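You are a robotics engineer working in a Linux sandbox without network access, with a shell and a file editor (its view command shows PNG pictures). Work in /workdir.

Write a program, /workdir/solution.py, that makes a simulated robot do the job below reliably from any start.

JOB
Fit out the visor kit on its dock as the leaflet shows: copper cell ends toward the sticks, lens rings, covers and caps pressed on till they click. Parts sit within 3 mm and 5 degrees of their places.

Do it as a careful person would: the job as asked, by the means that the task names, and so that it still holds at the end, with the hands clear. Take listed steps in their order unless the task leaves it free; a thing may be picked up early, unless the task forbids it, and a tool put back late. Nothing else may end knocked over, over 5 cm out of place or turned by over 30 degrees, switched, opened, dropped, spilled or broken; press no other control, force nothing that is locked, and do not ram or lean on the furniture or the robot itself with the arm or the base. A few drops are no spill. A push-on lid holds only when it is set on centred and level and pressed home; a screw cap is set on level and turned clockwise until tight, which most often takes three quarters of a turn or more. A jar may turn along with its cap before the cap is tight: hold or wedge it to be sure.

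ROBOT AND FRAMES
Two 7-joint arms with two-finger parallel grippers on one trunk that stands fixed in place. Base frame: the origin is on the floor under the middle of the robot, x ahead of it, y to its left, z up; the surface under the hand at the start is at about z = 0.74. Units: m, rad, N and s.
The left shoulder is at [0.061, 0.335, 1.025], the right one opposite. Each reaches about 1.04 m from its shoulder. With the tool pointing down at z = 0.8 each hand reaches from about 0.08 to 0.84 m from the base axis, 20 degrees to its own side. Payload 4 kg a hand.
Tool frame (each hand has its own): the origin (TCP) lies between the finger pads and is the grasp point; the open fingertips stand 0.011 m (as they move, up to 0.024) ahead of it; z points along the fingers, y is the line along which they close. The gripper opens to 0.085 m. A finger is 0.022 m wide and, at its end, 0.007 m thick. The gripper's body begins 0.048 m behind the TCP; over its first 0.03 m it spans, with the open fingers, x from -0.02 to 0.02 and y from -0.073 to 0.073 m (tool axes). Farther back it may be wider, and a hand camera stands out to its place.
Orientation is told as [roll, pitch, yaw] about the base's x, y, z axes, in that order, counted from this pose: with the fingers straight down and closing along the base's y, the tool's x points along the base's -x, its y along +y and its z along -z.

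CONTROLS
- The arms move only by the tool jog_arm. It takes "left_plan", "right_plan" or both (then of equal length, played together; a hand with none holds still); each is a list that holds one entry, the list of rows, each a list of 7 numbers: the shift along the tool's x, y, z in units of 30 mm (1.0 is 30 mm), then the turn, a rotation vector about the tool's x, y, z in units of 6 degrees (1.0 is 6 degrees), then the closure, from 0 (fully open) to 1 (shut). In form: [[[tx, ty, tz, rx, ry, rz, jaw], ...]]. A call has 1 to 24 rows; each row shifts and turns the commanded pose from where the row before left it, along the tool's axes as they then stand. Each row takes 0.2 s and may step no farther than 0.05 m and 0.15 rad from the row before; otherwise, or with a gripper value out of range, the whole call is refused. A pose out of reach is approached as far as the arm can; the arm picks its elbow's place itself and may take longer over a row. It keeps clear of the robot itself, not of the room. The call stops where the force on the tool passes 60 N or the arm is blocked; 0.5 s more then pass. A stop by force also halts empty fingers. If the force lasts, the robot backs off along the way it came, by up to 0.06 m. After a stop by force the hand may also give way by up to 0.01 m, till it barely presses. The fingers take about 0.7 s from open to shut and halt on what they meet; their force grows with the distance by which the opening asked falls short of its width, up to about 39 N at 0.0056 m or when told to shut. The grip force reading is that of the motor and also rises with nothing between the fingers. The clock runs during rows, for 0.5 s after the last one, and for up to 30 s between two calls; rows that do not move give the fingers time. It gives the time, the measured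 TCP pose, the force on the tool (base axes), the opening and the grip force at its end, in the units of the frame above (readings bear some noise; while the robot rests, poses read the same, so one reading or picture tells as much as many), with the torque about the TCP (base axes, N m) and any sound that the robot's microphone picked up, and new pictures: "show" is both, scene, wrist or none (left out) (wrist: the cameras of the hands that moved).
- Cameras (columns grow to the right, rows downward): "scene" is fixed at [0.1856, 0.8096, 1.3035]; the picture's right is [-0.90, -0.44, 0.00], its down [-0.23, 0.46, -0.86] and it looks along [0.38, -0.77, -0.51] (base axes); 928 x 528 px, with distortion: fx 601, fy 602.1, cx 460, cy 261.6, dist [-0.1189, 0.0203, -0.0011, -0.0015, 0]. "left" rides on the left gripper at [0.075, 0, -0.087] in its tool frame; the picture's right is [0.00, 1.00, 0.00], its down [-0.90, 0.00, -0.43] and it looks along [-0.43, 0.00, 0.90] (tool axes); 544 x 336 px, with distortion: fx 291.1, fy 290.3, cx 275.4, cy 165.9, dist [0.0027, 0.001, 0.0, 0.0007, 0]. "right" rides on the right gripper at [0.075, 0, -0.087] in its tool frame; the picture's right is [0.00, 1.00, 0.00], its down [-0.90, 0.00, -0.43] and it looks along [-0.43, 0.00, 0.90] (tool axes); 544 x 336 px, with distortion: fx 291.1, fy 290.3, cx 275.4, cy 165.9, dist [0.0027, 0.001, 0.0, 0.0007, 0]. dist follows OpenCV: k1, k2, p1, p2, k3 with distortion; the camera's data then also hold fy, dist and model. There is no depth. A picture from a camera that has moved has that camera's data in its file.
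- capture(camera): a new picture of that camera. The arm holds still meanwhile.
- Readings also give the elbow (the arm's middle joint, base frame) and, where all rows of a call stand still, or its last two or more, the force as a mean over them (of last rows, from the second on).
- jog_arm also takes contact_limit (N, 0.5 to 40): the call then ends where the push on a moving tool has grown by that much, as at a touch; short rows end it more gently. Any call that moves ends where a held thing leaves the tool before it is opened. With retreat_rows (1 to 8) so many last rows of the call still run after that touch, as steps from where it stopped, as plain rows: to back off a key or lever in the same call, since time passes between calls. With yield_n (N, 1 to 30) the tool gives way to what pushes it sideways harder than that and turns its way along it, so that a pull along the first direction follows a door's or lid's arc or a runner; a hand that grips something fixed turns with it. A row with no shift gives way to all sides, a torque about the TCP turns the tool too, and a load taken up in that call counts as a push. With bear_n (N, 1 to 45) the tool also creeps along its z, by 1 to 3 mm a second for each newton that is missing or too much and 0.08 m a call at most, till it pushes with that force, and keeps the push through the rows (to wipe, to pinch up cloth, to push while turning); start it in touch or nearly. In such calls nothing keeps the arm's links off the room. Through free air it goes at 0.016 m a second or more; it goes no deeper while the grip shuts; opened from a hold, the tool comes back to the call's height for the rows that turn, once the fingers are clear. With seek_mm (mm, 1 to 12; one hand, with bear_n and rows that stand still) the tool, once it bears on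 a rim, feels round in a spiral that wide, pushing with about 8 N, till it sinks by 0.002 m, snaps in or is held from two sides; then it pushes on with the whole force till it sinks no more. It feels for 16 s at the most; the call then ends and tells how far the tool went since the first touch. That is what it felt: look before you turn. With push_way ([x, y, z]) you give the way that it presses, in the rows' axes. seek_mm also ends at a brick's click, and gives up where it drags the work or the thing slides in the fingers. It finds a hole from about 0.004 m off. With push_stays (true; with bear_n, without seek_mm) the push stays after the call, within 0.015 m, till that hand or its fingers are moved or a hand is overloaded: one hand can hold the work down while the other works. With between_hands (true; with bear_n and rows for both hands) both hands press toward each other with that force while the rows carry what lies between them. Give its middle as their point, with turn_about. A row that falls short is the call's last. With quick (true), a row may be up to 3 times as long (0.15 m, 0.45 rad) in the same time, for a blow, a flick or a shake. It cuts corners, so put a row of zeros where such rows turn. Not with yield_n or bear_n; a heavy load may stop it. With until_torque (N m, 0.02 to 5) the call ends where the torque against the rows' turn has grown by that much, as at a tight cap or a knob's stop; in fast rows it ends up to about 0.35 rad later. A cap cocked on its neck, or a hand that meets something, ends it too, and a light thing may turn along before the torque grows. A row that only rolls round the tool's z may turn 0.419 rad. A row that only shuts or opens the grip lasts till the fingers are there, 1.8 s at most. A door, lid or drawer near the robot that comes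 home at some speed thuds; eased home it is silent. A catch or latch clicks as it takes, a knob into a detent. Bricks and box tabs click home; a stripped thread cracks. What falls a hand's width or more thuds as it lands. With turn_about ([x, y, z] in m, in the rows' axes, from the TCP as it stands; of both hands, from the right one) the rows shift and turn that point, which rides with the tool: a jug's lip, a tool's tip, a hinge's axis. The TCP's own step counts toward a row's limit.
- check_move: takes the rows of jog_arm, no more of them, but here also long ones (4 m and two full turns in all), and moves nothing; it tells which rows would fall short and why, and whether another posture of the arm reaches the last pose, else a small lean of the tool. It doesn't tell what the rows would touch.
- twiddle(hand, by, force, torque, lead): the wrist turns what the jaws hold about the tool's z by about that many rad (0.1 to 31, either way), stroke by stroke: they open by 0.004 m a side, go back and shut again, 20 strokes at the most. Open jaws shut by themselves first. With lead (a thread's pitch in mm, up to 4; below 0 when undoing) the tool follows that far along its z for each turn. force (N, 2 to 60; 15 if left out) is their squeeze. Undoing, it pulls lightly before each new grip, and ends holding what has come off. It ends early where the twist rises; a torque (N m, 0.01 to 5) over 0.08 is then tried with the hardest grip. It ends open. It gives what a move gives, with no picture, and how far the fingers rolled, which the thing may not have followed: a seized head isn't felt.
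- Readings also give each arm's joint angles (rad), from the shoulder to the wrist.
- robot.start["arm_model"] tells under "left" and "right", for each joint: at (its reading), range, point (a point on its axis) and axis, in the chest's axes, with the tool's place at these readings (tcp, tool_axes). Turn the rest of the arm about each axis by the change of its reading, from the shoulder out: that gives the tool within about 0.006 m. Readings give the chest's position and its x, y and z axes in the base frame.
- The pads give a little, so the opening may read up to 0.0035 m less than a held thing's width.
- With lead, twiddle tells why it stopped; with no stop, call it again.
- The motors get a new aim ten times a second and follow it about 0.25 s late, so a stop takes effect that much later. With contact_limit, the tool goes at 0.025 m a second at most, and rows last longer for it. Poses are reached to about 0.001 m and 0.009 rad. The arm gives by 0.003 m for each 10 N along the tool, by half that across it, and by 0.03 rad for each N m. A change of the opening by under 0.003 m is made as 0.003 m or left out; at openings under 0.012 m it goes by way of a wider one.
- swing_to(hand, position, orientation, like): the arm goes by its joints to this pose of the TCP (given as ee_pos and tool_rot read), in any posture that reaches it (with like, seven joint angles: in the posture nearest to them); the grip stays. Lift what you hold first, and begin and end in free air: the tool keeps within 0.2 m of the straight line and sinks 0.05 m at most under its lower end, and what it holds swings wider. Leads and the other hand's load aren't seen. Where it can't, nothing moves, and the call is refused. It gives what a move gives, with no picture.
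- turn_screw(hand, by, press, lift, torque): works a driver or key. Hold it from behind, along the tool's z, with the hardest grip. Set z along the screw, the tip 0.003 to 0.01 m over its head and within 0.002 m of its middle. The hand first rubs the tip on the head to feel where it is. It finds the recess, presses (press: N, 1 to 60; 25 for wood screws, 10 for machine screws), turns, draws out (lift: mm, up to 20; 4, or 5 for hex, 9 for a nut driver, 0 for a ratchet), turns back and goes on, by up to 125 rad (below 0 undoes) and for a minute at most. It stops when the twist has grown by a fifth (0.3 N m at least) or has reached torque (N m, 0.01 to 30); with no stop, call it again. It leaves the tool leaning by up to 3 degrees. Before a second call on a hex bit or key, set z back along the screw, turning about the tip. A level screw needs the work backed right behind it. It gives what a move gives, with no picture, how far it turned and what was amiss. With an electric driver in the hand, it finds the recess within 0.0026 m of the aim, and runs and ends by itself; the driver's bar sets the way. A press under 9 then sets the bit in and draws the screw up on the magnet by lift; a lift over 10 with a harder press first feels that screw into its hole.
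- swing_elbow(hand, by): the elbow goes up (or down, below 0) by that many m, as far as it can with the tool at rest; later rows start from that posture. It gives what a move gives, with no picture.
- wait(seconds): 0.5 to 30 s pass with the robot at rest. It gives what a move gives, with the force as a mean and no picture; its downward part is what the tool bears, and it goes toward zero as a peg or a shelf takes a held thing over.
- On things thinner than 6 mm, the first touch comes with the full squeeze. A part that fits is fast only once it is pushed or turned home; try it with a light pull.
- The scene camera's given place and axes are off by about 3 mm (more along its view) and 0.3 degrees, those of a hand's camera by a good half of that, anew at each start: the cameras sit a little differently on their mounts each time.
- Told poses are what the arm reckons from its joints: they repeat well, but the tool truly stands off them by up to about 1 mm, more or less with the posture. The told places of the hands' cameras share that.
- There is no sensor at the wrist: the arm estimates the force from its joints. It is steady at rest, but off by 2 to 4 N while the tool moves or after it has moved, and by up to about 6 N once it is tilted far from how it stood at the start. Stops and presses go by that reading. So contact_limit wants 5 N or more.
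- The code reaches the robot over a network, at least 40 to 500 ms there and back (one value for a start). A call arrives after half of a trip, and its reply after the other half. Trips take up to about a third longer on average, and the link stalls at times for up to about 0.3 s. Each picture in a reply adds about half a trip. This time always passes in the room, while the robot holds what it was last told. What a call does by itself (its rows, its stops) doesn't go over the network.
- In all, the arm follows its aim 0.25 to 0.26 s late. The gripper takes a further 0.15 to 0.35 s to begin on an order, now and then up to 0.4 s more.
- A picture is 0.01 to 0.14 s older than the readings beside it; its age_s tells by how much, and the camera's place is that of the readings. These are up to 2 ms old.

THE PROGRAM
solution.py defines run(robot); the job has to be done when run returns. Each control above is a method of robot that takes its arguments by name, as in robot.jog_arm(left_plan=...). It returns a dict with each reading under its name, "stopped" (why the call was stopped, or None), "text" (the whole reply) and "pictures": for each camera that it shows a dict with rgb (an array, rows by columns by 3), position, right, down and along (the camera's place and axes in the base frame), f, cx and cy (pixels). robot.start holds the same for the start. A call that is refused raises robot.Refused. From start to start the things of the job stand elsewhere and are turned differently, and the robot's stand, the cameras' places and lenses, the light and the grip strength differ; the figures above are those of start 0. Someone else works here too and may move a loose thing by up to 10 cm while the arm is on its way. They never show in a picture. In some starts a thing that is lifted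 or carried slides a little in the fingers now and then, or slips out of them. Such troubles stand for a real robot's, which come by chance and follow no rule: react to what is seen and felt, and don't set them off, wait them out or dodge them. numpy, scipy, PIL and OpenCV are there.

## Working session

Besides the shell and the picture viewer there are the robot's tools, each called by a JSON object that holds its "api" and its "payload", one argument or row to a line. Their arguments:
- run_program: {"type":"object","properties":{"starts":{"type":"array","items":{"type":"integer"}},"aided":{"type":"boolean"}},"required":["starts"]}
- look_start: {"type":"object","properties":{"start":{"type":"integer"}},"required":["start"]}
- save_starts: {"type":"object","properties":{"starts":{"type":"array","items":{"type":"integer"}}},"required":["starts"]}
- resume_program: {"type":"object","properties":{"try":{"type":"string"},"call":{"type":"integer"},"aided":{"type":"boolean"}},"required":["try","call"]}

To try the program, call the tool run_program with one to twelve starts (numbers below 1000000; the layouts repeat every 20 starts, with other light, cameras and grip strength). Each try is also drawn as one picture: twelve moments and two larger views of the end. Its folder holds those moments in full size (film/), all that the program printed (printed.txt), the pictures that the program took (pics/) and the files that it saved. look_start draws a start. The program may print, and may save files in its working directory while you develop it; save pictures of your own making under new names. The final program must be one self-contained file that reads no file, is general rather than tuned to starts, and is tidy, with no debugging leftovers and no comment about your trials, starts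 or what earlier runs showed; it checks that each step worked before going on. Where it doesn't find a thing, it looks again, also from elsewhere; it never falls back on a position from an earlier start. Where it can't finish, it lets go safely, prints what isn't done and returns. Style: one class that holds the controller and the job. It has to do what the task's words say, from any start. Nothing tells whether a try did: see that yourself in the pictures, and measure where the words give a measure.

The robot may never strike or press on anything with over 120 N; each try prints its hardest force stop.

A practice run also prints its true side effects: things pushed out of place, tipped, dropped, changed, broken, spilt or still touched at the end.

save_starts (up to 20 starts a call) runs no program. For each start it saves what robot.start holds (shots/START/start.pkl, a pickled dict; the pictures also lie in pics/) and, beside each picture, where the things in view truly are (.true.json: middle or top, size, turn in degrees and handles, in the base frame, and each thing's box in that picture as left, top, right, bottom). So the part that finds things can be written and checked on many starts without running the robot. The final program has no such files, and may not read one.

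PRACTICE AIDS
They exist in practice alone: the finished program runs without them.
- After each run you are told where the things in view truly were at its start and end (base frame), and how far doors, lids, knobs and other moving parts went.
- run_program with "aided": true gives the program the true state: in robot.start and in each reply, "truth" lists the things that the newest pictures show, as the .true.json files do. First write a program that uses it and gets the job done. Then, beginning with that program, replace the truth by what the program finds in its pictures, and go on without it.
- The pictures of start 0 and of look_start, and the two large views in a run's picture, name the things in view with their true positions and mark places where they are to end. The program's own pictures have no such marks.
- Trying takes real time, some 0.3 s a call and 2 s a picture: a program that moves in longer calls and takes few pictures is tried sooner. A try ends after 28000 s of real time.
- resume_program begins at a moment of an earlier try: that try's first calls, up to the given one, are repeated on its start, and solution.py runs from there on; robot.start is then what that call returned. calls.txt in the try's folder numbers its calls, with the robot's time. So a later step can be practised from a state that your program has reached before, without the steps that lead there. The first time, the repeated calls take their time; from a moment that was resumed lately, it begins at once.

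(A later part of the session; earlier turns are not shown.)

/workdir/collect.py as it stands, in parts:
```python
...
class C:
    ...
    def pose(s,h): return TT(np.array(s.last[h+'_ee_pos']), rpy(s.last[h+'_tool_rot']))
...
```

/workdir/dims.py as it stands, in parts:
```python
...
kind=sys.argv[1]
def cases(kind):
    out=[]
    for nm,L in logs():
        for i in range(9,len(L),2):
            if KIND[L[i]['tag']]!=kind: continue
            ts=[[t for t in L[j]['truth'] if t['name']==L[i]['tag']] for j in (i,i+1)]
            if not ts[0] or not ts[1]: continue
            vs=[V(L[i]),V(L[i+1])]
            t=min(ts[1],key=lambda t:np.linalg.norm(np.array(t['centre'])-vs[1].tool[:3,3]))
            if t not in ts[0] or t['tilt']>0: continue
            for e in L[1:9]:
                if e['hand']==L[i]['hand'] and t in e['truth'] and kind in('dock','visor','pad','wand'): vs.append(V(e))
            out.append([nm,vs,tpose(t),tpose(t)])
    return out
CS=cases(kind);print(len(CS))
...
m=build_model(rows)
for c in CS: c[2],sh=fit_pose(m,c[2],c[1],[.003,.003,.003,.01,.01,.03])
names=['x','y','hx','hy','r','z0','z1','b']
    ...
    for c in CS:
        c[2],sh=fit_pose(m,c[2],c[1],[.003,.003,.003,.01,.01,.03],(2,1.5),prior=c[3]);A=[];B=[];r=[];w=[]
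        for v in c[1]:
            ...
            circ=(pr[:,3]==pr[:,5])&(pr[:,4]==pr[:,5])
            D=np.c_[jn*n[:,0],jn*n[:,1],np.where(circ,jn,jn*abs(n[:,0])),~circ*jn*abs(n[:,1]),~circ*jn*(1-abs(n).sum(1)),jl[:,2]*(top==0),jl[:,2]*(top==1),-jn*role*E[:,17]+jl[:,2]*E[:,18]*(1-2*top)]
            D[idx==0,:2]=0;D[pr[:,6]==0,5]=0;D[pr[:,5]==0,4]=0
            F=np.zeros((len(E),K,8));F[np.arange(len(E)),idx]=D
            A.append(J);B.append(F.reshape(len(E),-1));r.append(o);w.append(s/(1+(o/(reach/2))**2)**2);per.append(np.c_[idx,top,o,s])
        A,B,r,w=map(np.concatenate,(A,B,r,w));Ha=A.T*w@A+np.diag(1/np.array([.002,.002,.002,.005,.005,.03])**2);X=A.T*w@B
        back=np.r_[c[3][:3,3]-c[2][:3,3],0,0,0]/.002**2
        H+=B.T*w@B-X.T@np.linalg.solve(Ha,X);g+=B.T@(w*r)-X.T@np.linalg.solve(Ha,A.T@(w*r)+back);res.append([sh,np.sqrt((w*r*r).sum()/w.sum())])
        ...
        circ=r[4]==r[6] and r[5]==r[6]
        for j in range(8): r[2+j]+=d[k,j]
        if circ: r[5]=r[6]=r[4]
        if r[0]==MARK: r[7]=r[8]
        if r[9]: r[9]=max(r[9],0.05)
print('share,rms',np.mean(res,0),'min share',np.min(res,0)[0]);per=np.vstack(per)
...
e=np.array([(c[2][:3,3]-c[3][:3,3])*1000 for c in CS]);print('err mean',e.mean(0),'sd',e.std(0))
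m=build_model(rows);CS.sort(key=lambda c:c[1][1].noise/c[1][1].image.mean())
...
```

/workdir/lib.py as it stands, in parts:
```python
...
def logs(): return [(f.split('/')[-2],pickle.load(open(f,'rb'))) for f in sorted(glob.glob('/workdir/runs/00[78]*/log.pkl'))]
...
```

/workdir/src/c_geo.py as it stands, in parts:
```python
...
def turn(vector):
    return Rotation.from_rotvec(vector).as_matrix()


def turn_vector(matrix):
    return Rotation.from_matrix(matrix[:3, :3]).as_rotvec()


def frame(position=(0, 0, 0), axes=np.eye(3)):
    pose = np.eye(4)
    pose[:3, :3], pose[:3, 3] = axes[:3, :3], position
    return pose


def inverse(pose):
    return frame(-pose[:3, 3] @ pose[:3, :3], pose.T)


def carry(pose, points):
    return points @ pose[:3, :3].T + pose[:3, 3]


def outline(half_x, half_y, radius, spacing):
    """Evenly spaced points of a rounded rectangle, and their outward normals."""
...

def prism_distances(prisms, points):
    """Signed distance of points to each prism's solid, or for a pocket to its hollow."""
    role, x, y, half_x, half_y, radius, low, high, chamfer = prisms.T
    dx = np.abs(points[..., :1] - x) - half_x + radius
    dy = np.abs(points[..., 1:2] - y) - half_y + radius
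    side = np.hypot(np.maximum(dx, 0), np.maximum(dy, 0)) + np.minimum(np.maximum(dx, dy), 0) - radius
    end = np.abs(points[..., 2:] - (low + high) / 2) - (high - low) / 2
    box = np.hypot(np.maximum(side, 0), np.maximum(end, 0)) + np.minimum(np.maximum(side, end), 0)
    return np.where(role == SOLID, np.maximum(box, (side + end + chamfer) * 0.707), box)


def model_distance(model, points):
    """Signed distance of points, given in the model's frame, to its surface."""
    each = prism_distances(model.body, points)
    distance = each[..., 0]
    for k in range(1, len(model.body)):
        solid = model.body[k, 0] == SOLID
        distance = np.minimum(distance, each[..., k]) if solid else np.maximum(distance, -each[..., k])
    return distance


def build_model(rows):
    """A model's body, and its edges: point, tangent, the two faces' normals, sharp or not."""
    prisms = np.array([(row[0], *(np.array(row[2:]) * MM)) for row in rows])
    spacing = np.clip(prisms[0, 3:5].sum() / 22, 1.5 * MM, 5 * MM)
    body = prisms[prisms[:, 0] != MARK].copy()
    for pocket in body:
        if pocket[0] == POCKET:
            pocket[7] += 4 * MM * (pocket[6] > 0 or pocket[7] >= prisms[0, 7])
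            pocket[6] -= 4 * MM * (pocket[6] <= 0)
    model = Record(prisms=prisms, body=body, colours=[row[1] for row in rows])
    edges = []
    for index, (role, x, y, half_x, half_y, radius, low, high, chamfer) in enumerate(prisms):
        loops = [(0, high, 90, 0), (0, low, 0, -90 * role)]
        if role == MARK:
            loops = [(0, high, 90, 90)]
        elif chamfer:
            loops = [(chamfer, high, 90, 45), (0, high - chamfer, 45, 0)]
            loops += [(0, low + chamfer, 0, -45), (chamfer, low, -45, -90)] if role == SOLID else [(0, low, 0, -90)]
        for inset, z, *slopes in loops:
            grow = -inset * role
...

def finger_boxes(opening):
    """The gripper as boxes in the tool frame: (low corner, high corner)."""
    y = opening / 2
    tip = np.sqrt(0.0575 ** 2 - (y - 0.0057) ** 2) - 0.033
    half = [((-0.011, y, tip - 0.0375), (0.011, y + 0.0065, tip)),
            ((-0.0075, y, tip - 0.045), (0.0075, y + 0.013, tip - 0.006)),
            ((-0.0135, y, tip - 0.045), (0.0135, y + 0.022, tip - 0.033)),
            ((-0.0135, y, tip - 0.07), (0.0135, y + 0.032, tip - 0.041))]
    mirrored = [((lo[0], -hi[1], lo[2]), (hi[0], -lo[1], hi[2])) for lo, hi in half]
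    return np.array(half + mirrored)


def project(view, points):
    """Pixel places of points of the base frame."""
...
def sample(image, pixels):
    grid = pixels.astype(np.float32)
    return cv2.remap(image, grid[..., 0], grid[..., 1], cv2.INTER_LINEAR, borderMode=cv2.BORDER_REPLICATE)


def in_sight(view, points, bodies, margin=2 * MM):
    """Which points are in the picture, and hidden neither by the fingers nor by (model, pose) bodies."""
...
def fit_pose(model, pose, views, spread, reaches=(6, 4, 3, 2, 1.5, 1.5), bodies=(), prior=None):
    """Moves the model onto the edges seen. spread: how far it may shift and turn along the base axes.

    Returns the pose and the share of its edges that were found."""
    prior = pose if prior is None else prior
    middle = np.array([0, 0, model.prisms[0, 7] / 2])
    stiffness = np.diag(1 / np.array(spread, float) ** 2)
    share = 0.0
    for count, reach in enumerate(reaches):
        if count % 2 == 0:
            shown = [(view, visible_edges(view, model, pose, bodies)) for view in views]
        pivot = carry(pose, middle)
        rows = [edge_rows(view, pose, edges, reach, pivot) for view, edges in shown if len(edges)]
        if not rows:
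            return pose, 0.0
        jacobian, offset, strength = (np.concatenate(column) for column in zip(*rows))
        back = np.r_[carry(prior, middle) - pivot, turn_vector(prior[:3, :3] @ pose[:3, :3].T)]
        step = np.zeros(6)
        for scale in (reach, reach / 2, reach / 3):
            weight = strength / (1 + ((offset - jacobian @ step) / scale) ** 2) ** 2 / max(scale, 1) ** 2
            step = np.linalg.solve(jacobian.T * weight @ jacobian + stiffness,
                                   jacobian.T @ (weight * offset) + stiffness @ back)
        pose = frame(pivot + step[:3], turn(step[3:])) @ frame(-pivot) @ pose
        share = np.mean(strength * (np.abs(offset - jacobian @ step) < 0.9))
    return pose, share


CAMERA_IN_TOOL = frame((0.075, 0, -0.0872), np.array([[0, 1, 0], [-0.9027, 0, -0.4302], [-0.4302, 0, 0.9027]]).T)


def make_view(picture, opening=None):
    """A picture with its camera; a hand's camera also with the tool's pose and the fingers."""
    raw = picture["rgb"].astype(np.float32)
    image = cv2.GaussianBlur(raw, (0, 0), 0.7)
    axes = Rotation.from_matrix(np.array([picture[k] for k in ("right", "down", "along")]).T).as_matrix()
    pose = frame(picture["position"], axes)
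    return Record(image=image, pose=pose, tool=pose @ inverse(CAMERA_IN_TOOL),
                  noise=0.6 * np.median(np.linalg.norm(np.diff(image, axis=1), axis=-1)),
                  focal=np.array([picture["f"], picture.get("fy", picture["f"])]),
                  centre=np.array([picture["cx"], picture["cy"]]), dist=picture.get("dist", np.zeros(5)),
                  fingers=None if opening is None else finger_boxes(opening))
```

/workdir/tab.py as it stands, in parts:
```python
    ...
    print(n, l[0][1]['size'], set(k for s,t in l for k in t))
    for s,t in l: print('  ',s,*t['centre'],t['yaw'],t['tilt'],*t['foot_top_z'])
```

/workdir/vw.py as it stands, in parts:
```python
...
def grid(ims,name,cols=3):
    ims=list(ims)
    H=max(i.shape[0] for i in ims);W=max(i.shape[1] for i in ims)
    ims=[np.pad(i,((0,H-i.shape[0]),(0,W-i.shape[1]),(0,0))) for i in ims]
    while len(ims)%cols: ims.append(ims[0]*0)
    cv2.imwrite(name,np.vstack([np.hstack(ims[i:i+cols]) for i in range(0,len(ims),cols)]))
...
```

View /workdir/v/a.png

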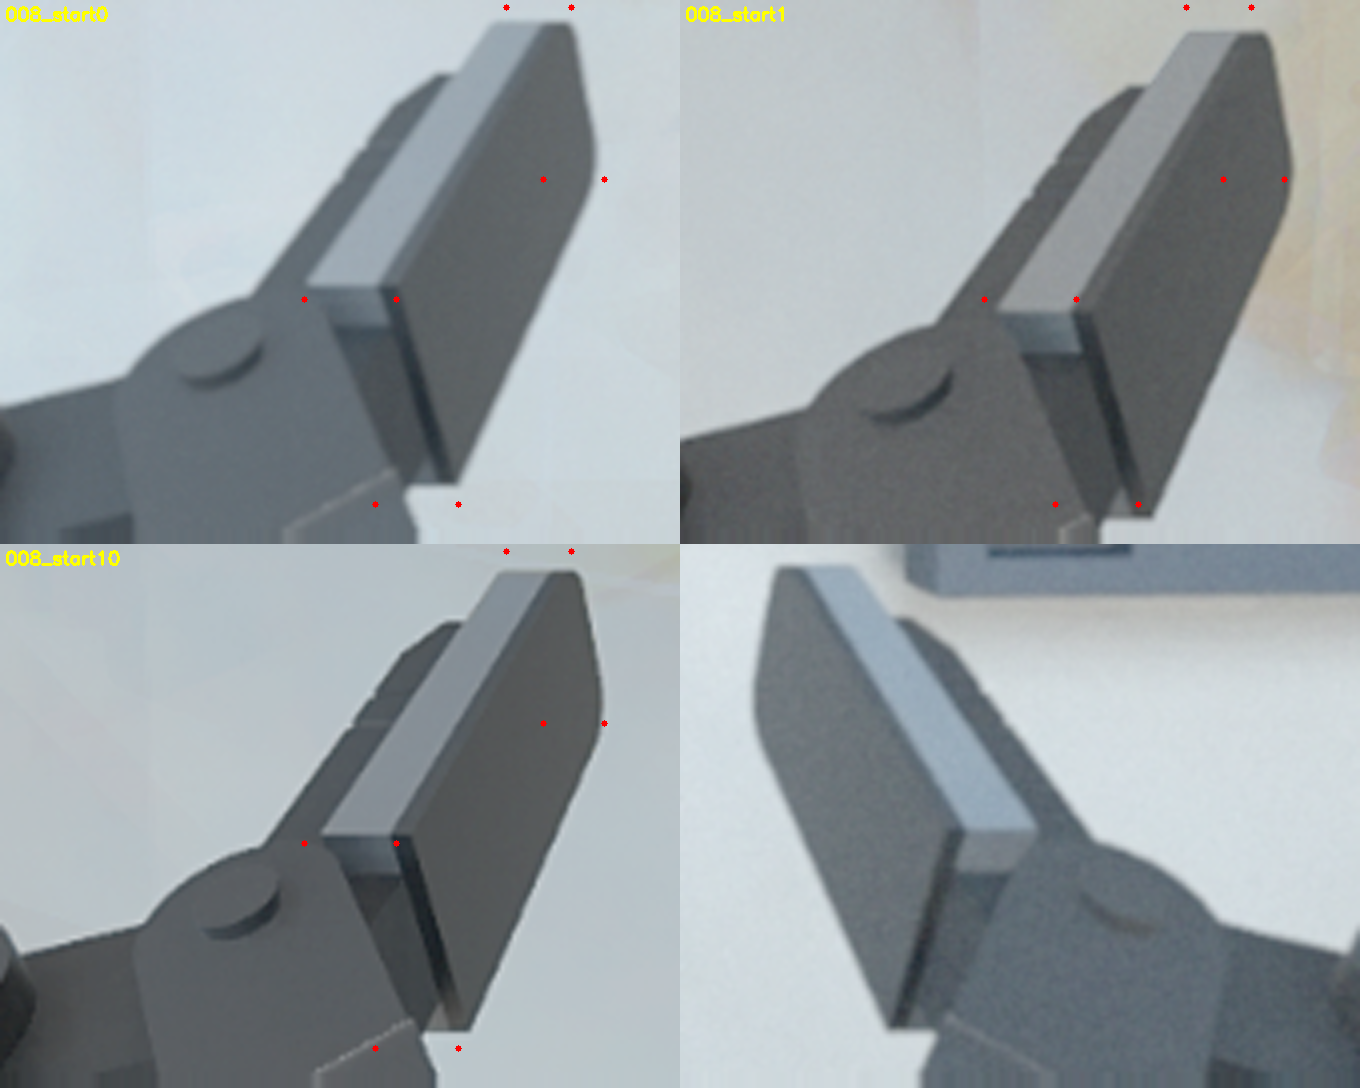

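```bash
cd /workdir; python3 - <<'EOF'
import re
s=open('src/c_geo.py').read()
a=s.index('def prism_distances');b=s.index('def finger_boxes')
s=s[:a]+'''def prism_distances(prisms, points):
    """Signed distance of points to each prism."""
    role, x, y, half_x, half_y, radius, low, high, foot, head = prisms.T
    dx = np.abs(points[..., :1] - x) - half_x + radius
    dy = np.abs(points[..., 1:2] - y) - half_y + radius
    side = np.hypot(np.maximum(dx, 0), np.maximum(dy, 0)) + np.minimum(np.maximum(dx, dy), 0) - radius
    under, over = low - points[..., 2:], points[..., 2:] - high
    end = np.maximum(under, over)
    box = np.hypot(np.maximum(side, 0), np.maximum(end, 0)) + np.minimum(np.maximum(side, end), 0)
    return np.maximum(box, (side + np.maximum(under + foot, over + head)) * 0.707)


def model_distance(model, points):
    """Signed distance of points, given in the model's frame, to its surface."""
    each = prism_distances(model.body, points)
    distance = each[..., 0]
    for k in range(1, len(model.body)):
        solid = model.body[k, 0] == SOLID
        distance = np.minimum(distance, each[..., k]) if solid else np.maximum(distance, -each[..., k])
    return distance


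def prism_edges(prism, spacing, index):
    """Points on a prism's edges, as rows of place, tangent, the two faces' normals, and sharp or not."""
    role, x, y, half_x, half_y, radius, low, high, foot, head = prism
    loops = [(head, high, 90, 45), (0, high - head, 45, 0)] if head else [(0, high, 90, 0)]
    if role != MARK:
        loops += [(0, low + foot, 0, -45), (foot, low, -45, -90)] if foot else [(0, low, 0, -90 * role)]
    for inset, z, *slopes in loops:
        grow = -inset * role
        flat, out, _, _ = outline(half_x + grow, half_y + grow, max(radius + grow, 0), spacing)
        ones = np.ones((len(flat), 1))
        faces = [np.c_[out * role * np.cos(s), ones * np.sin(s)] for s in np.radians(slopes)]
        sharp = abs(slopes[0] - slopes[1]) == 90
        yield np.c_[flat + (x, y), ones * z, -out[:, 1], out[:, 0], ones * 0, *faces, ones * sharp,
                    ones * index, out, ones * (max(slopes) > 0 and (role != POCKET or z > low)), ones*(inset>0), ones*(not sharp and inset==0)] #DEV
    if role == SOLID:
        _, _, flat, angles = outline(half_x, half_y, radius, spacing)
        ones = np.ones((len(flat), 1))
        limits = angles[::16].repeat(16)
        turned = [np.clip(angles + d, limits, limits + np.pi / 2) for d in np.radians([-3, 3])]
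        faces = [np.c_[np.cos(a), np.sin(a), ones * 0] for a in turned]
        for z in np.arange(low + foot + spacing / 2, high - head, spacing):
            yield np.c_[flat + (x, y), ones * z, ones * UP, *faces, ones * 0,
                        ones*index, np.cos(angles), np.sin(angles), ones*0.5, ones*0, ones*0] #DEV


def build_model(rows):
    prisms = np.array([(row[0], *(np.array(row[2:]) * MM)) for row in rows])
    body = prisms[prisms[:, 0] != MARK].copy()
    low, high = body[:, 6].min(), body[:, 7].max()
    pockets = body[:, 0] == POCKET
    body[pockets, 6] -= 5 * MM * (body[pockets, 6] <= low)
    body[pockets, 7] += 5 * MM * (body[pockets, 7] >= prisms[0, 7] - 0.5 * MM)
    body[pockets, 8:] = 0
    spacing = np.clip(prisms[0, 3:5].sum() / 22, 1.5 * MM, 5 * MM)
    return Record(prisms=prisms, body=body, colours=[row[1] for row in rows], middle=UP * (low + high) / 2,
                  edges=np.vstack([e for i, prism in enumerate(prisms) for e in prism_edges(prism, spacing, i)]))


'''+s[b:]
s=s.replace("    middle = np.array([0, 0, model.prisms[0, 7] / 2])\n","").replace("carry(pose, middle)","carry(pose, model.middle)").replace("carry(prior, middle)","carry(prior, model.middle)")
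s=s.replace('''def make_view(picture, opening=None):''','''def make_view(picture, opening=None, mount=CAMERA_IN_TOOL):''').replace('''    pose = frame(picture["position"], axes)
    return Record(image=image, pose=pose, tool=pose @ inverse(CAMERA_IN_TOOL),''','''    tool = frame(picture["position"], axes) @ inverse(CAMERA_IN_TOOL)
    return Record(image=image, pose=tool @ mount, tool=tool,''')
s=s.replace('''np.array([[0, 1, 0], [-0.9027, 0, -0.4302], [-0.4302, 0, 0.9027]]).T)''','''turn([0, -0.44472, 0]) @ turn([0, 0, np.pi / 2]))''')
open('src/c_geo.py','w').write(s)
EOF
cat > src/b_models.py <<'EOF'

# A model is a list of upright prisms, in mm from the middle of the part's foot: (role, colour,
# x, y, half width, half length, corner radius, bottom, top, chamfer below, chamfer above).
SOLID, POCKET, MARK = 1, -1, 0
PRISMS = {
    "dock": [(SOLID, "dark", 0, 0, 165, 78, 0, 1, 23.5, 0, 0),
             (POCKET, "dark", 0, 22, 89.3, 47.2, 0, 13, 23.5, 0, 0),
             (POCKET, "dark", 0, -53, 36.1, 11.1, 0, 13, 23.5, 0, 0),
             *[(POCKET, "dark", x, 0, 21.2, 66.2, 0, 13, 23.5, 0, 0) for x in (-130, 130)],
             *[(MARK, "gold", x + d, y, 2, 2, 2, 14, 14, 0, 0) for d in (-6, 6)
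               for x, y in ((0, 22), (0, -53), (-130, 0), (130, 0))]],
    "visor": [(SOLID, "white", 0, 0, 88, 46, 22, 0, 54, 5, 0),
              (POCKET, "grey", 0, 0, 84.3, 42.3, 18, 45, 54, 0, 0),
              *[(SOLID, "dark", x, 2, 23.5, 23.5, 23.5, 45, 48, 0, 0) for x in (-32, 32)],
              *[(SOLID, "dark", x, 2, 20, 20, 20, 48, 56.5, 0, 0) for x in (-32, 32)]],
    "pad": [(SOLID, "dark", 0, 0, 88, 46, 22, 5, 26, 0, 3),
            (SOLID, "dark", 0, 0, 83, 41, 17, 0, 5, 0, 0),
            (POCKET, "dark", 0, 0, 73, 31, 7, 0, 26, 0, 3),
            (MARK, "orange", 0, -38.3, 15, 7, 0, 25.5, 25.5, 0, 0)],
    "wand": [(SOLID, "white", 0, 0, 20, 65, 8, 0, 20, 3, 0.3),
             (SOLID, "dark", 0, -28, 11, 29, 4, 20, 24, 0, 0),
             (POCKET, "dark", 0, -28, 8, 26, 0, 7, 24, 0, 0),
             (MARK, "dark", 0, 42, 9, 9, 9, 20.3, 20.3, 0, 0),
             *[(MARK, "dark", x, 18, 4, 4, 4, 20.3, 20.3, 0, 0) for x in (-8, 8)],
             (SOLID, "grey", 0, 42, 3, 3, 3, 20, 30, 0, 0)],
    "cell": [(SOLID, "green", 0, 0, 7, 7, 7, 0, 33, 0, 0),
             (SOLID, "orange", 0, 0, 7, 7, 7, 33, 49, 0, 0)],
    "cover": [(SOLID, "grey", 0, 0, 14, 32, 5, 0, 12, 0, 1)],
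    "cap": [(SOLID, "teal", 0, 0, 9.5, 9.5, 9.5, 0, 14, 0.5, 1.5),
            (POCKET, "teal", 0, 0, 3.6, 3.6, 3.6, 0, 10, 0, 0)],
    "ring": [(SOLID, "red", 0, 0, 24.5, 24.5, 24.5, 0, 13.5, 0, 1),
             (POCKET, "glass", 0, 0, 17.2, 17.2, 17.2, 0, 13.5, 0, 0)],
    "pack": [(SOLID, "yellow", 0, 0, 35, 10, 4, 0, 48, 2, 2),
             *[(MARK, "dark", x, 0, 1.5, 1.5, 1.5, 48, 48, 0, 0) for x in (-12, -4, 4, 12)]],
    "jaws": [(SOLID, "dark", 0, y, 11, half, radius, *z, 0.01, 0.01) for z in ((42.65, 50), (-50, -42.65))
             for y, half, radius in ((7.75, 18.75, 5), (12, 14.5, 0))],
}
EOF
cat >> lib.py <<'EOF'
JAWS=frame(axes=turn([-np.pi/2,0,0]))
MOUNTS=pickle.load(open('/workdir/mounts.pkl','rb')) if os.path.exists('/workdir/mounts.pkl') else {}
def V(e,nm=None): return make_view(e['pic'],e['state'][e['hand']+'_opening'],MOUNTS.get((nm,e['hand']),CAMERA_IN_TOOL))
def jawview(L,h):
    es=[e for e in L[1:9] if e['hand']==h];v=make_view(es[0]['pic'])
    v.image=np.mean([make_view(e['pic']).image for e in es],axis=0);v.pose=CAMERA_IN_TOOL;return v
EOF
python3 - <<'EOF'
s=open('/workdir/dims.py').read()
s=s.replace("V(L[i]),V(L[i+1])","V(L[i],nm),V(L[i+1],nm)").replace("vs.append(V(e))","vs.append(V(e,nm))")
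s=s.replace("    out=[]\n","    out=[]\n    if kind=='jaws': return [[(nm,h),[jawview(L,h)]*2,JAWS,JAWS] for nm,L in logs() for h in('left','right')]\n",1)
s=s.replace("for c in CS: c[2],sh=fit_pose(m,c[2],c[1],[.003,.003,.003,.01,.01,.03])","""SP=[.002,.002,.002,.003,.003,.003] if kind=='jaws' else [.001,.001,.0007,.004,.004,.02]
for c in CS:
    if kind=='jaws': c[2],sh=max([fit_pose(m,frame([x,y,0])@c[2],c[1][:1],SP,(8,6,4,3,2,1.5),prior=c[3]) for x in(-.003,0,.003) for y in(-.002,0,.002)],key=lambda r:r[1])
    else: c[2],sh=fit_pose(m,c[2],c[1],SP,(4,3,2,2))""")
s=s.replace("[.003,.003,.003,.01,.01,.03],(2,1.5)","SP,(2,1.5)").replace("np.array([.002,.002,.002,.005,.005,.03])","np.array(SP)").replace("0,0,0]/.002**2","0,0,0]/np.array(SP)**2")
s=s.replace("8*K","9*K").replace("K,8","K,9").replace("range(8)","range(9)").replace(",-jn*role*E[:,17]+jl[:,2]*E[:,18]*(1-2*top)]",",*[(top==q)*(-jn*role*E[:,17]+jl[:,2]*E[:,18]*(1-2*top)) for q in(0,1)]]")
s=s.replace("D[idx==0,:2]=0;","D[(idx==0)&(kind!='jaws'),:2]=0;D[:,7:]*=kind!='jaws';")
s=s.replace("        if r[9]: r[9]=max(r[9],0.05)","        for j in(9,10):\n            if r[j]: r[j]=max(r[j],0.01)")
s+="""
if kind=='jaws': pickle.dump({c[0]:JAWS@inverse(c[2])@CAMERA_IN_TOOL for c in CS},open('mounts.pkl','wb'));print(np.std([turn_vector(c[2]@inverse(JAWS)) for c in CS],0)*1000)
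"""
open('/workdir/dims.py','w').write(s)
EOF
python3 -c "
from lib import *
print(CAMERA_IN_TOOL[:3,:3].T*100)"
python3 dims.py jaws 10
```

```text
[[  0.   100.     0.  ]
 [-90.27   0.   -43.02]
 [-43.02   0.    90.27]]
28
share,rms [0.66 0.22] min share 0.3324934244155884
1 dark [-0.22  7.92 10.26 17.38  2.91 41.57 48.75  0.01  0.01] found [0.77, 0.42, 0.75]
1 dark [-0.5  11.09 11.28 14.88  0.   42.21 48.19  0.01  0.01] found [0.5, 0.31, 0.71]
1 dark [ -0.3    7.57  10.37  17.47   3.35 -49.1  -42.08   0.01   0.01] found [0.65, 0.59, 0.9]
1 dark [ -0.3   10.65  11.34  15.25   0.   -48.37 -42.56   0.01   0.01] found [0.63, 0.26, 0.58]
err mean [ 0.03 -0.11  0.16] sd [1.63 1.01 1.38]
[0.9  0.85 1.04]
```

View /workdir/v/a.png

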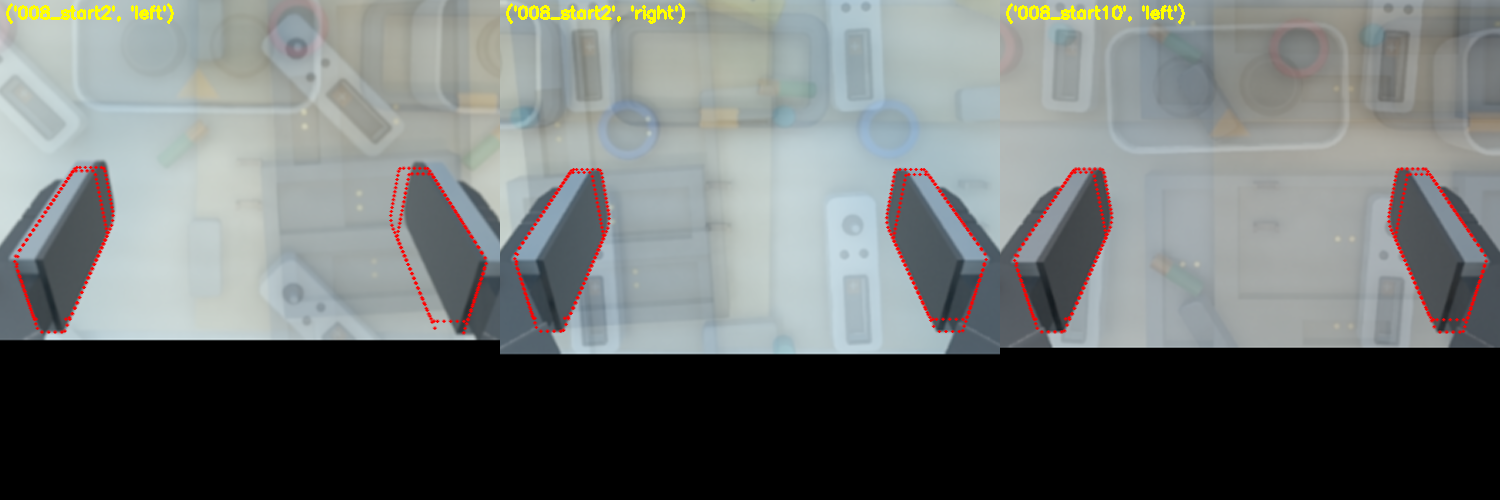

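```bash
cd /workdir; python3 - <<'EOF'
s=open('src/b_models.py').read()
a=s.index('    "jaws"')
s=s[:a]+'''    "jaws": [(SOLID, "dark", 0, 19, 11, 30, 4.5, *z, 0.01, 0.01) for z in ((42.6, 49.2), (-49.2, -42.6))],
}
'''
open('src/b_models.py','w').write(s)
s=open('dims.py').read()
s=s.replace("def cases","_bm=build_model\ndef build_model(r):\n    m=_bm(r)\n    if kind=='jaws': m.edges=m.edges[m.edges[:,1]<22]\n    return m\ndef cases")
s=s.replace("frame([x,y,0])@c[2],c[1][:1],SP,(8,6,4,3,2,1.5),prior=c[3]) for x in(-.003,0,.003) for y in(-.002,0,.002)]","frame([x,y,z])@c[2],c[1][:1],SP,(8,6,4,3,2,1.5),prior=c[3]) for x in(-.003,0,.003) for y in(-.002,0,.002) for z in(-.003,0,.003)]")
s=s.replace("D[:,7:]*=kind!='jaws';","D[:,7:]*=kind!='jaws';D[:,3]*=kind!='jaws';")
s+="if kind=='jaws': print(e.T,np.array(res)[:,0])\n"
open('dims.py','w').write(s)
EOF
python3 dims.py jaws 10
```

```text
28
share,rms [0.86 0.15] min share 0.8208954930305481
1 dark [-0.1  18.68 10.87 30.    5.08 42.65 49.33  0.01  0.01] found [0.99, 0.98, 0.69]
1 dark [ -0.32  18.27  10.93  30.     5.2  -49.21 -42.6    0.01   0.01] found [0.69, 1.0, 0.99]
err mean [ 0.04 -0.01 -0.04] sd [1.29 1.15 1.66]
[0.83 0.43 0.89]
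[[ 1.47  0.   -2.02  0.49  0.37 -1.55  1.6  -1.72 -0.95  0.61  0.24 -1.    3.41  1.11  0.39 -0.86  2.23  1.25  0.66 -0.15 -1.39  0.81 -0.05  0.73 -1.53 -0.71 -1.67 -0.65]
 [ 1.14  0.9  -0.29 -1.07 -0.72  1.39  2.23 -1.23 -0.46 -1.29 -1.73 -0.51  0.25 -0.43 -1.61 -0.01  2.05  1.34  0.72  1.12  0.61  1.65 -0.31 -0.71 -2.14 -0.4  -0.79  0.03]
 [ 0.95  1.52 -0.65  1.76  0.6   3.2  -2.96  0.45  1.66 -1.42 -0.18 -1.78 -1.72  0.16 -2.09  2.69 -3.52 -0.37 -1.75  2.76 -0.06  1.06 -0.12 -0.97  1.02 -1.49  0.19 -0.08]] [0.83 0.84 0.87 0.82 0.84 0.84 0.86 0.86 0.85 0.87 0.87 0.89 0.85 0.84 0.88 0.85 0.87 0.86 0.87 0.82 0.86 0.84 0.86 0.86 0.86 0.87 0.86 0.86]
```

```bash
cd /workdir; sed -i 's/0, 19, 11, 30, 4.5, \*z, 0.01, 0.01) for z in ((42.6, 49.2), (-49.2, -42.6))/0, 18.6, 10.9, 30, 5.1, *z, 0.01, 0.01) for z in ((42.62, 49.27), (-49.27, -42.62))/' src/b_models.py; python3 dims.py jaws 1 | head -2; (for k in wand dock cell cover ; do echo == $k; python3 dims.py $k 8; done) > /tmp/o1 & for k in visor pad cap ring pack; do echo == $k; python3 dims.py $k 8; done; wait; cat /tmp/o1
```

```text
28
share,rms [0.86 0.21] min share 0.8283582329750061
== visor
14
share,rms [0.78 0.34] min share 0.6505450010299683
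1 white [ 0.    0.   88.11 46.1  22.56  0.   54.25  7.48  0.  ] found [0.87, 0.86, 0.93]
-1 grey [-0.06  0.04 84.32 42.45 18.64 44.91 54.5   0.    0.  ] found [0.5, None, 0.85]
1 dark [-31.94   1.96  23.77  23.77  23.77  46.52  47.29   0.     0.  ] found [0.95, None, 0.92]
1 dark [31.98  2.08 23.79 23.79 23.79 46.35 47.1   0.    0.  ] found [0.94, None, 0.9]
1 dark [-31.88   1.89  20.01  20.01  20.01  49.45  56.02   0.     0.  ] found [0.56, 0.39, 0.52]
1 dark [32.1   1.88 19.92 19.92 19.92 48.88 55.6   0.    0.  ] found [0.64, 0.28, 0.57]
err mean [ 0.76 -0.23  0.05] sd [0.68 0.98 0.36]
== pad
14
share,rms [0.84 0.3 ] min share 0.7486199736595154
1 dark [ 0.    0.   88.06 46.03 22.62  7.98 25.34  0.    3.66] found [0.93, 1.0, 0.97]
1 dark [ 0.28 -0.02 83.26 42.17 17.16  0.    5.    0.    0.  ] found [0.95, None, None]
-1 dark [ 0.26  0.13 73.06 31.21  7.17  0.   26.17  0.    2.83] found [0.55, None, 0.94]
0 orange [ -0.24 -38.39  15.08   7.42   0.    25.13  25.13   0.     0.  ] found [None, None, 0.97]
err mean [-0.01 -0.02  0.05] sd [0.58 0.8  0.27]
== cap
23
share,rms [0.98 0.17] min share 0.8518518805503845
1 teal [ 0.    0.    9.44  9.44  9.44  0.   13.59  0.69  1.91] found [1.0, 0.99, 0.96]
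-1 teal [ 0.   0.   3.6  3.6  3.6  0.  10.   0.   0. ] found [None, None, None]
err mean [ 0.11 -0.03 -0.  ] sd [0.75 0.93 0.36]
== ring
21
share,rms [0.83 0.25] min share 0.6574252247810364
1 red [ 0.    0.   24.41 24.41 24.41  0.   13.62  0.    0.88] found [0.82, 0.93, 0.98]
-1 glass [-0.    0.   17.3  17.3  17.3   0.   13.76  0.    0.  ] found [0.25, None, 0.99]
err mean [ 0.14 -0.04 -0.23] sd [0.61 1.   0.44]
== pack
11
share,rms [0.96 0.24] min share 0.9222445487976074
1 yellow [ 0.    0.   34.89 10.    4.21  0.   48.52  3.13  1.48] found [0.94, 0.95, 0.95]
0 dark [-11.93   0.04   1.27   1.27   1.27  48.65  48.65   0.     0.  ] found [None, None, 1.0]
0 dark [-3.96  0.03  1.28  1.28  1.28 48.68 48.68  0.    0.  ] found [None, None, 1.0]
0 dark [ 4.03  0.03  1.26  1.26  1.26 48.74 48.74  0.    0.  ] found [None, None, 1.0]
0 dark [12.04  0.03  1.26  1.26  1.26 48.72 48.72  0.    0.  ] found [None, None, 1.0]
err mean [-0.14  0.01  0.06] sd [0.48 0.84 0.2 ]
== wand
25
share,rms [0.84 0.33] min share 0.5678739547729492
1 white [ 0.    0.   19.8  64.76  8.14  0.   19.99  3.87  0.31] found [0.78, 0.79, 0.96]
1 dark [  0.08 -28.06  10.52  28.84   3.94  21.33  21.68   0.     0.  ] found [0.96, None, 0.95]
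-1 dark [  0.1  -28.01   8.76  26.72   0.     7.49  25.65   0.     0.  ] found [0.7, None, 0.58]
0 dark [ 0.11 41.88  8.77  8.77  8.77 20.84 20.84  0.    0.  ] found [None, None, 0.94]
0 dark [-7.91 17.88  3.77  3.77  3.77 20.83 20.83  0.    0.  ] found [None, None, 0.95]
0 dark [ 8.07 17.88  3.75  3.75  3.75 20.79 20.79  0.    0.  ] found [None, None, 0.95]
1 grey [ 0.08 41.83  2.85  2.85  2.85 23.38 30.39  0.    0.  ] found [0.5, 0.9, 0.87]
err mean [0.49 0.12 0.11] sd [0.72 0.79 0.38]
== dock
10
share,rms [0.91 0.31] min share 0.7586093544960022
1 dark [  0.     0.   164.7   77.96   0.     1.44  23.17   0.     0.  ] found [0.87, 0.92, 0.92]
-1 dark [-0.02 21.88 89.26 47.05  0.   11.86 22.74  0.    0.  ] found [0.8, None, 0.96]
-1 dark [  0.12 -53.08  35.96  10.97   0.    12.27  23.23   0.     0.  ] found [0.85, None, 0.97]
-1 dark [-130.02   -0.03   21.18   66.25    0.     13.04   23.14    0.      0.  ] found [0.82, None, 0.95]
-1 dark [129.97  -0.02  21.14  66.15   0.    13.14  22.74   0.     0.  ] found [0.84, None, 0.97]
0 gold [-5.85 21.94  1.9   1.9   1.9  13.89 13.89  0.    0.  ] found [None, None, 0.95]
0 gold [ -5.84 -53.01   1.94   1.94   1.94  13.92  13.92   0.     0.  ] found [None, None, 0.97]
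0 gold [-135.93    0.04    1.92    1.92    1.92   13.95   13.95    0.      0.  ] found [None, None, 0.96]
0 gold [124.05   0.04   1.94   1.94   1.94  13.8   13.8    0.     0.  ] found [None, None, 0.97]
0 gold [ 6.13 21.97  1.89  1.89  1.89 13.86 13.86  0.    0.  ] found [None, None, 0.96]
0 gold [  6.12 -53.03   1.96   1.96   1.96  13.85  13.85   0.     0.  ] found [None, None, 0.97]
0 gold [-123.93    0.01    1.93    1.93    1.93   13.95   13.95    0.      0.  ] found [None, None, 0.96]
0 gold [136.01   0.05   1.94   1.94   1.94  13.73  13.73   0.     0.  ] found [None, None, 0.99]
err mean [ 0.71 -0.01 -0.15] sd [0.82 0.85 0.32]
== cell
21
share,rms [0.9  0.29] min share 0.8015267252922058
1 green [ 0.    0.    6.77  6.77  6.77  0.   32.68  0.    0.  ] found [0.88, 0.95, 0.92]
1 orange [ 0.05  0.26  6.92  6.92  6.92 32.69 48.53  0.    0.  ] found [0.92, 0.93, 0.8]
err mean [ 0.2  -0.11 -0.2 ] sd [0.7  0.78 0.52]
== cover
15
share,rms [0.79 0.3 ] min share 0.6462442278862
1 grey [ 0.    0.   13.87 32.1   5.24  0.   11.82  0.    1.18] found [0.8, 0.78, 0.78]
err mean [0.03 0.08 0.05] sd [0.59 0.73 0.47]
```

```bash
cd /workdir
cat > t.py <<'EOF'
from lib import *
ims=[]
for nm,L in logs():
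    b=[t for e in L[:9] for t in e['truth'] if 'board' in t['name']][0]
    lf=[t for e in L[:9] for t in e['truth'] if 'leaf' in t['name']]
    B=frame([*b['centre'][:2],0.749],turn([0,0,np.radians(b['yaw'])]))
    print(nm,b['centre'],b['size'],b['yaw'],b['foot_top_z'],[(carry(inverse(B),np.array(t['centre']))*1000,t['size'],t['yaw'],t['tilt']) for t in lf[:1]])
    u,w=np.meshgrid(np.arange(-560,560,2.2),np.arange(260,-400,-2.2));P=carry(B,np.stack([u,w,u*0],-1)*MM)
    acc=np.zeros(P.shape);best=np.full(u.shape,9.)
    for e in L[1:9]:
        v=V(e,nm);ok=in_sight(v,P.reshape(-1,3),[]).reshape(u.shape);d=np.where(ok,np.linalg.norm(P-v.pose[:3,3],axis=-1),9)
        q=d<best;acc[q]=sample(v.image,project(v,P))[q];best=np.minimum(best,d)
    ims.append(cv2.putText(acc[:,:,::-1].astype(np.uint8),nm[4:],(5,290),0,0.5,(0,255,255),1))
grid(ims,'v/a.png',3)
EOF
python3 t.py
```

```text
007_start16 [0.64, -0.078, 0.75] [0.74, 0.3, 0.021] -90.0 [0.74, 0.761] [(array([  0., 275., 124.]), [0.42, 0.193, 0.265], -90.0, 0)]
007_start5 [0.631, 0.067, 0.75] [0.74, 0.3, 0.021] -91.0 [0.74, 0.761] [(array([-32.86, 278.47, 124.  ]), [0.42, 0.193, 0.265], -90.0, 0)]
008_start0 [0.64, 0.022, 0.75] [0.74, 0.3, 0.021] -90.0 [0.74, 0.761] [(array([-19., 274., 124.]), [0.42, 0.193, 0.265], -92.0, 0)]
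008_start1 [0.695, -0.035, 0.75] [0.74, 0.3, 0.021] -89.0 [0.74, 0.761] [(array([  8.73, 270.89, 124.  ]), [0.42, 0.193, 0.265], -91.0, 0)]
008_start10 [0.64, 0.022, 0.75] [0.74, 0.3, 0.021] -90.0 [0.74, 0.761] [(array([ -4., 281., 124.]), [0.42, 0.193, 0.265], -90.0, 0)]
008_start12 [0.64, 0.022, 0.75] [0.74, 0.3, 0.021] -90.0 [0.74, 0.761] [(array([-18., 270., 124.]), [0.42, 0.193, 0.265], -89.0, 0)]
008_start15 [0.64, -0.028, 0.75] [0.74, 0.3, 0.021] -90.0 [0.74, 0.761] [(array([  0., 275., 124.]), [0.42, 0.193, 0.265], -90.0, 0)]
008_start18 [0.64, 0.122, 0.75] [0.74, 0.3, 0.021] -90.0 [0.74, 0.761] [(array([ -8., 272., 124.]), [0.42, 0.193, 0.265], -91.0, 0)]
008_start19 [0.69, 0.022, 0.75] [0.74, 0.3, 0.021] -90.0 [0.74, 0.761] [(array([ -5., 265., 124.]), [0.42, 0.193, 0.265], -89.0, 0)]
008_start2 [0.648, 0.039, 0.75] [0.74, 0.3, 0.021] -91.0 [0.74, 0.761] [(array([ 46.26, 271.85, 124.  ]), [0.42, 0.193, 0.265], -90.0, 0)]
008_start3 [0.64, -0.028, 0.75] [0.74, 0.3, 0.021] -90.0 [0.74, 0.761] [(array([  0., 275., 124.]), [0.42, 0.193, 0.265], -90.0, 0)]
008_start4 [0.691, -0.01, 0.75] [0.74, 0.3, 0.021] -91.0 [0.74, 0.761] [(array([ 13.22, 274.27, 124.  ]), [0.42, 0.193, 0.265], -90.0, 0)]
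008_start6 [0.64, 0.022, 0.75] [0.74, 0.3, 0.021] -90.0 [0.74, 0.761] [(array([ -9., 278., 124.]), [0.42, 0.193, 0.265], -91.0, 0)]
008_start8 [0.629, -0.016, 0.75] [0.74, 0.3, 0.021] -89.0 [0.74, 0.761] [(array([-25.13, 279.48, 124.  ]), [0.42, 0.193, 0.265], -93.0, 0)]
```

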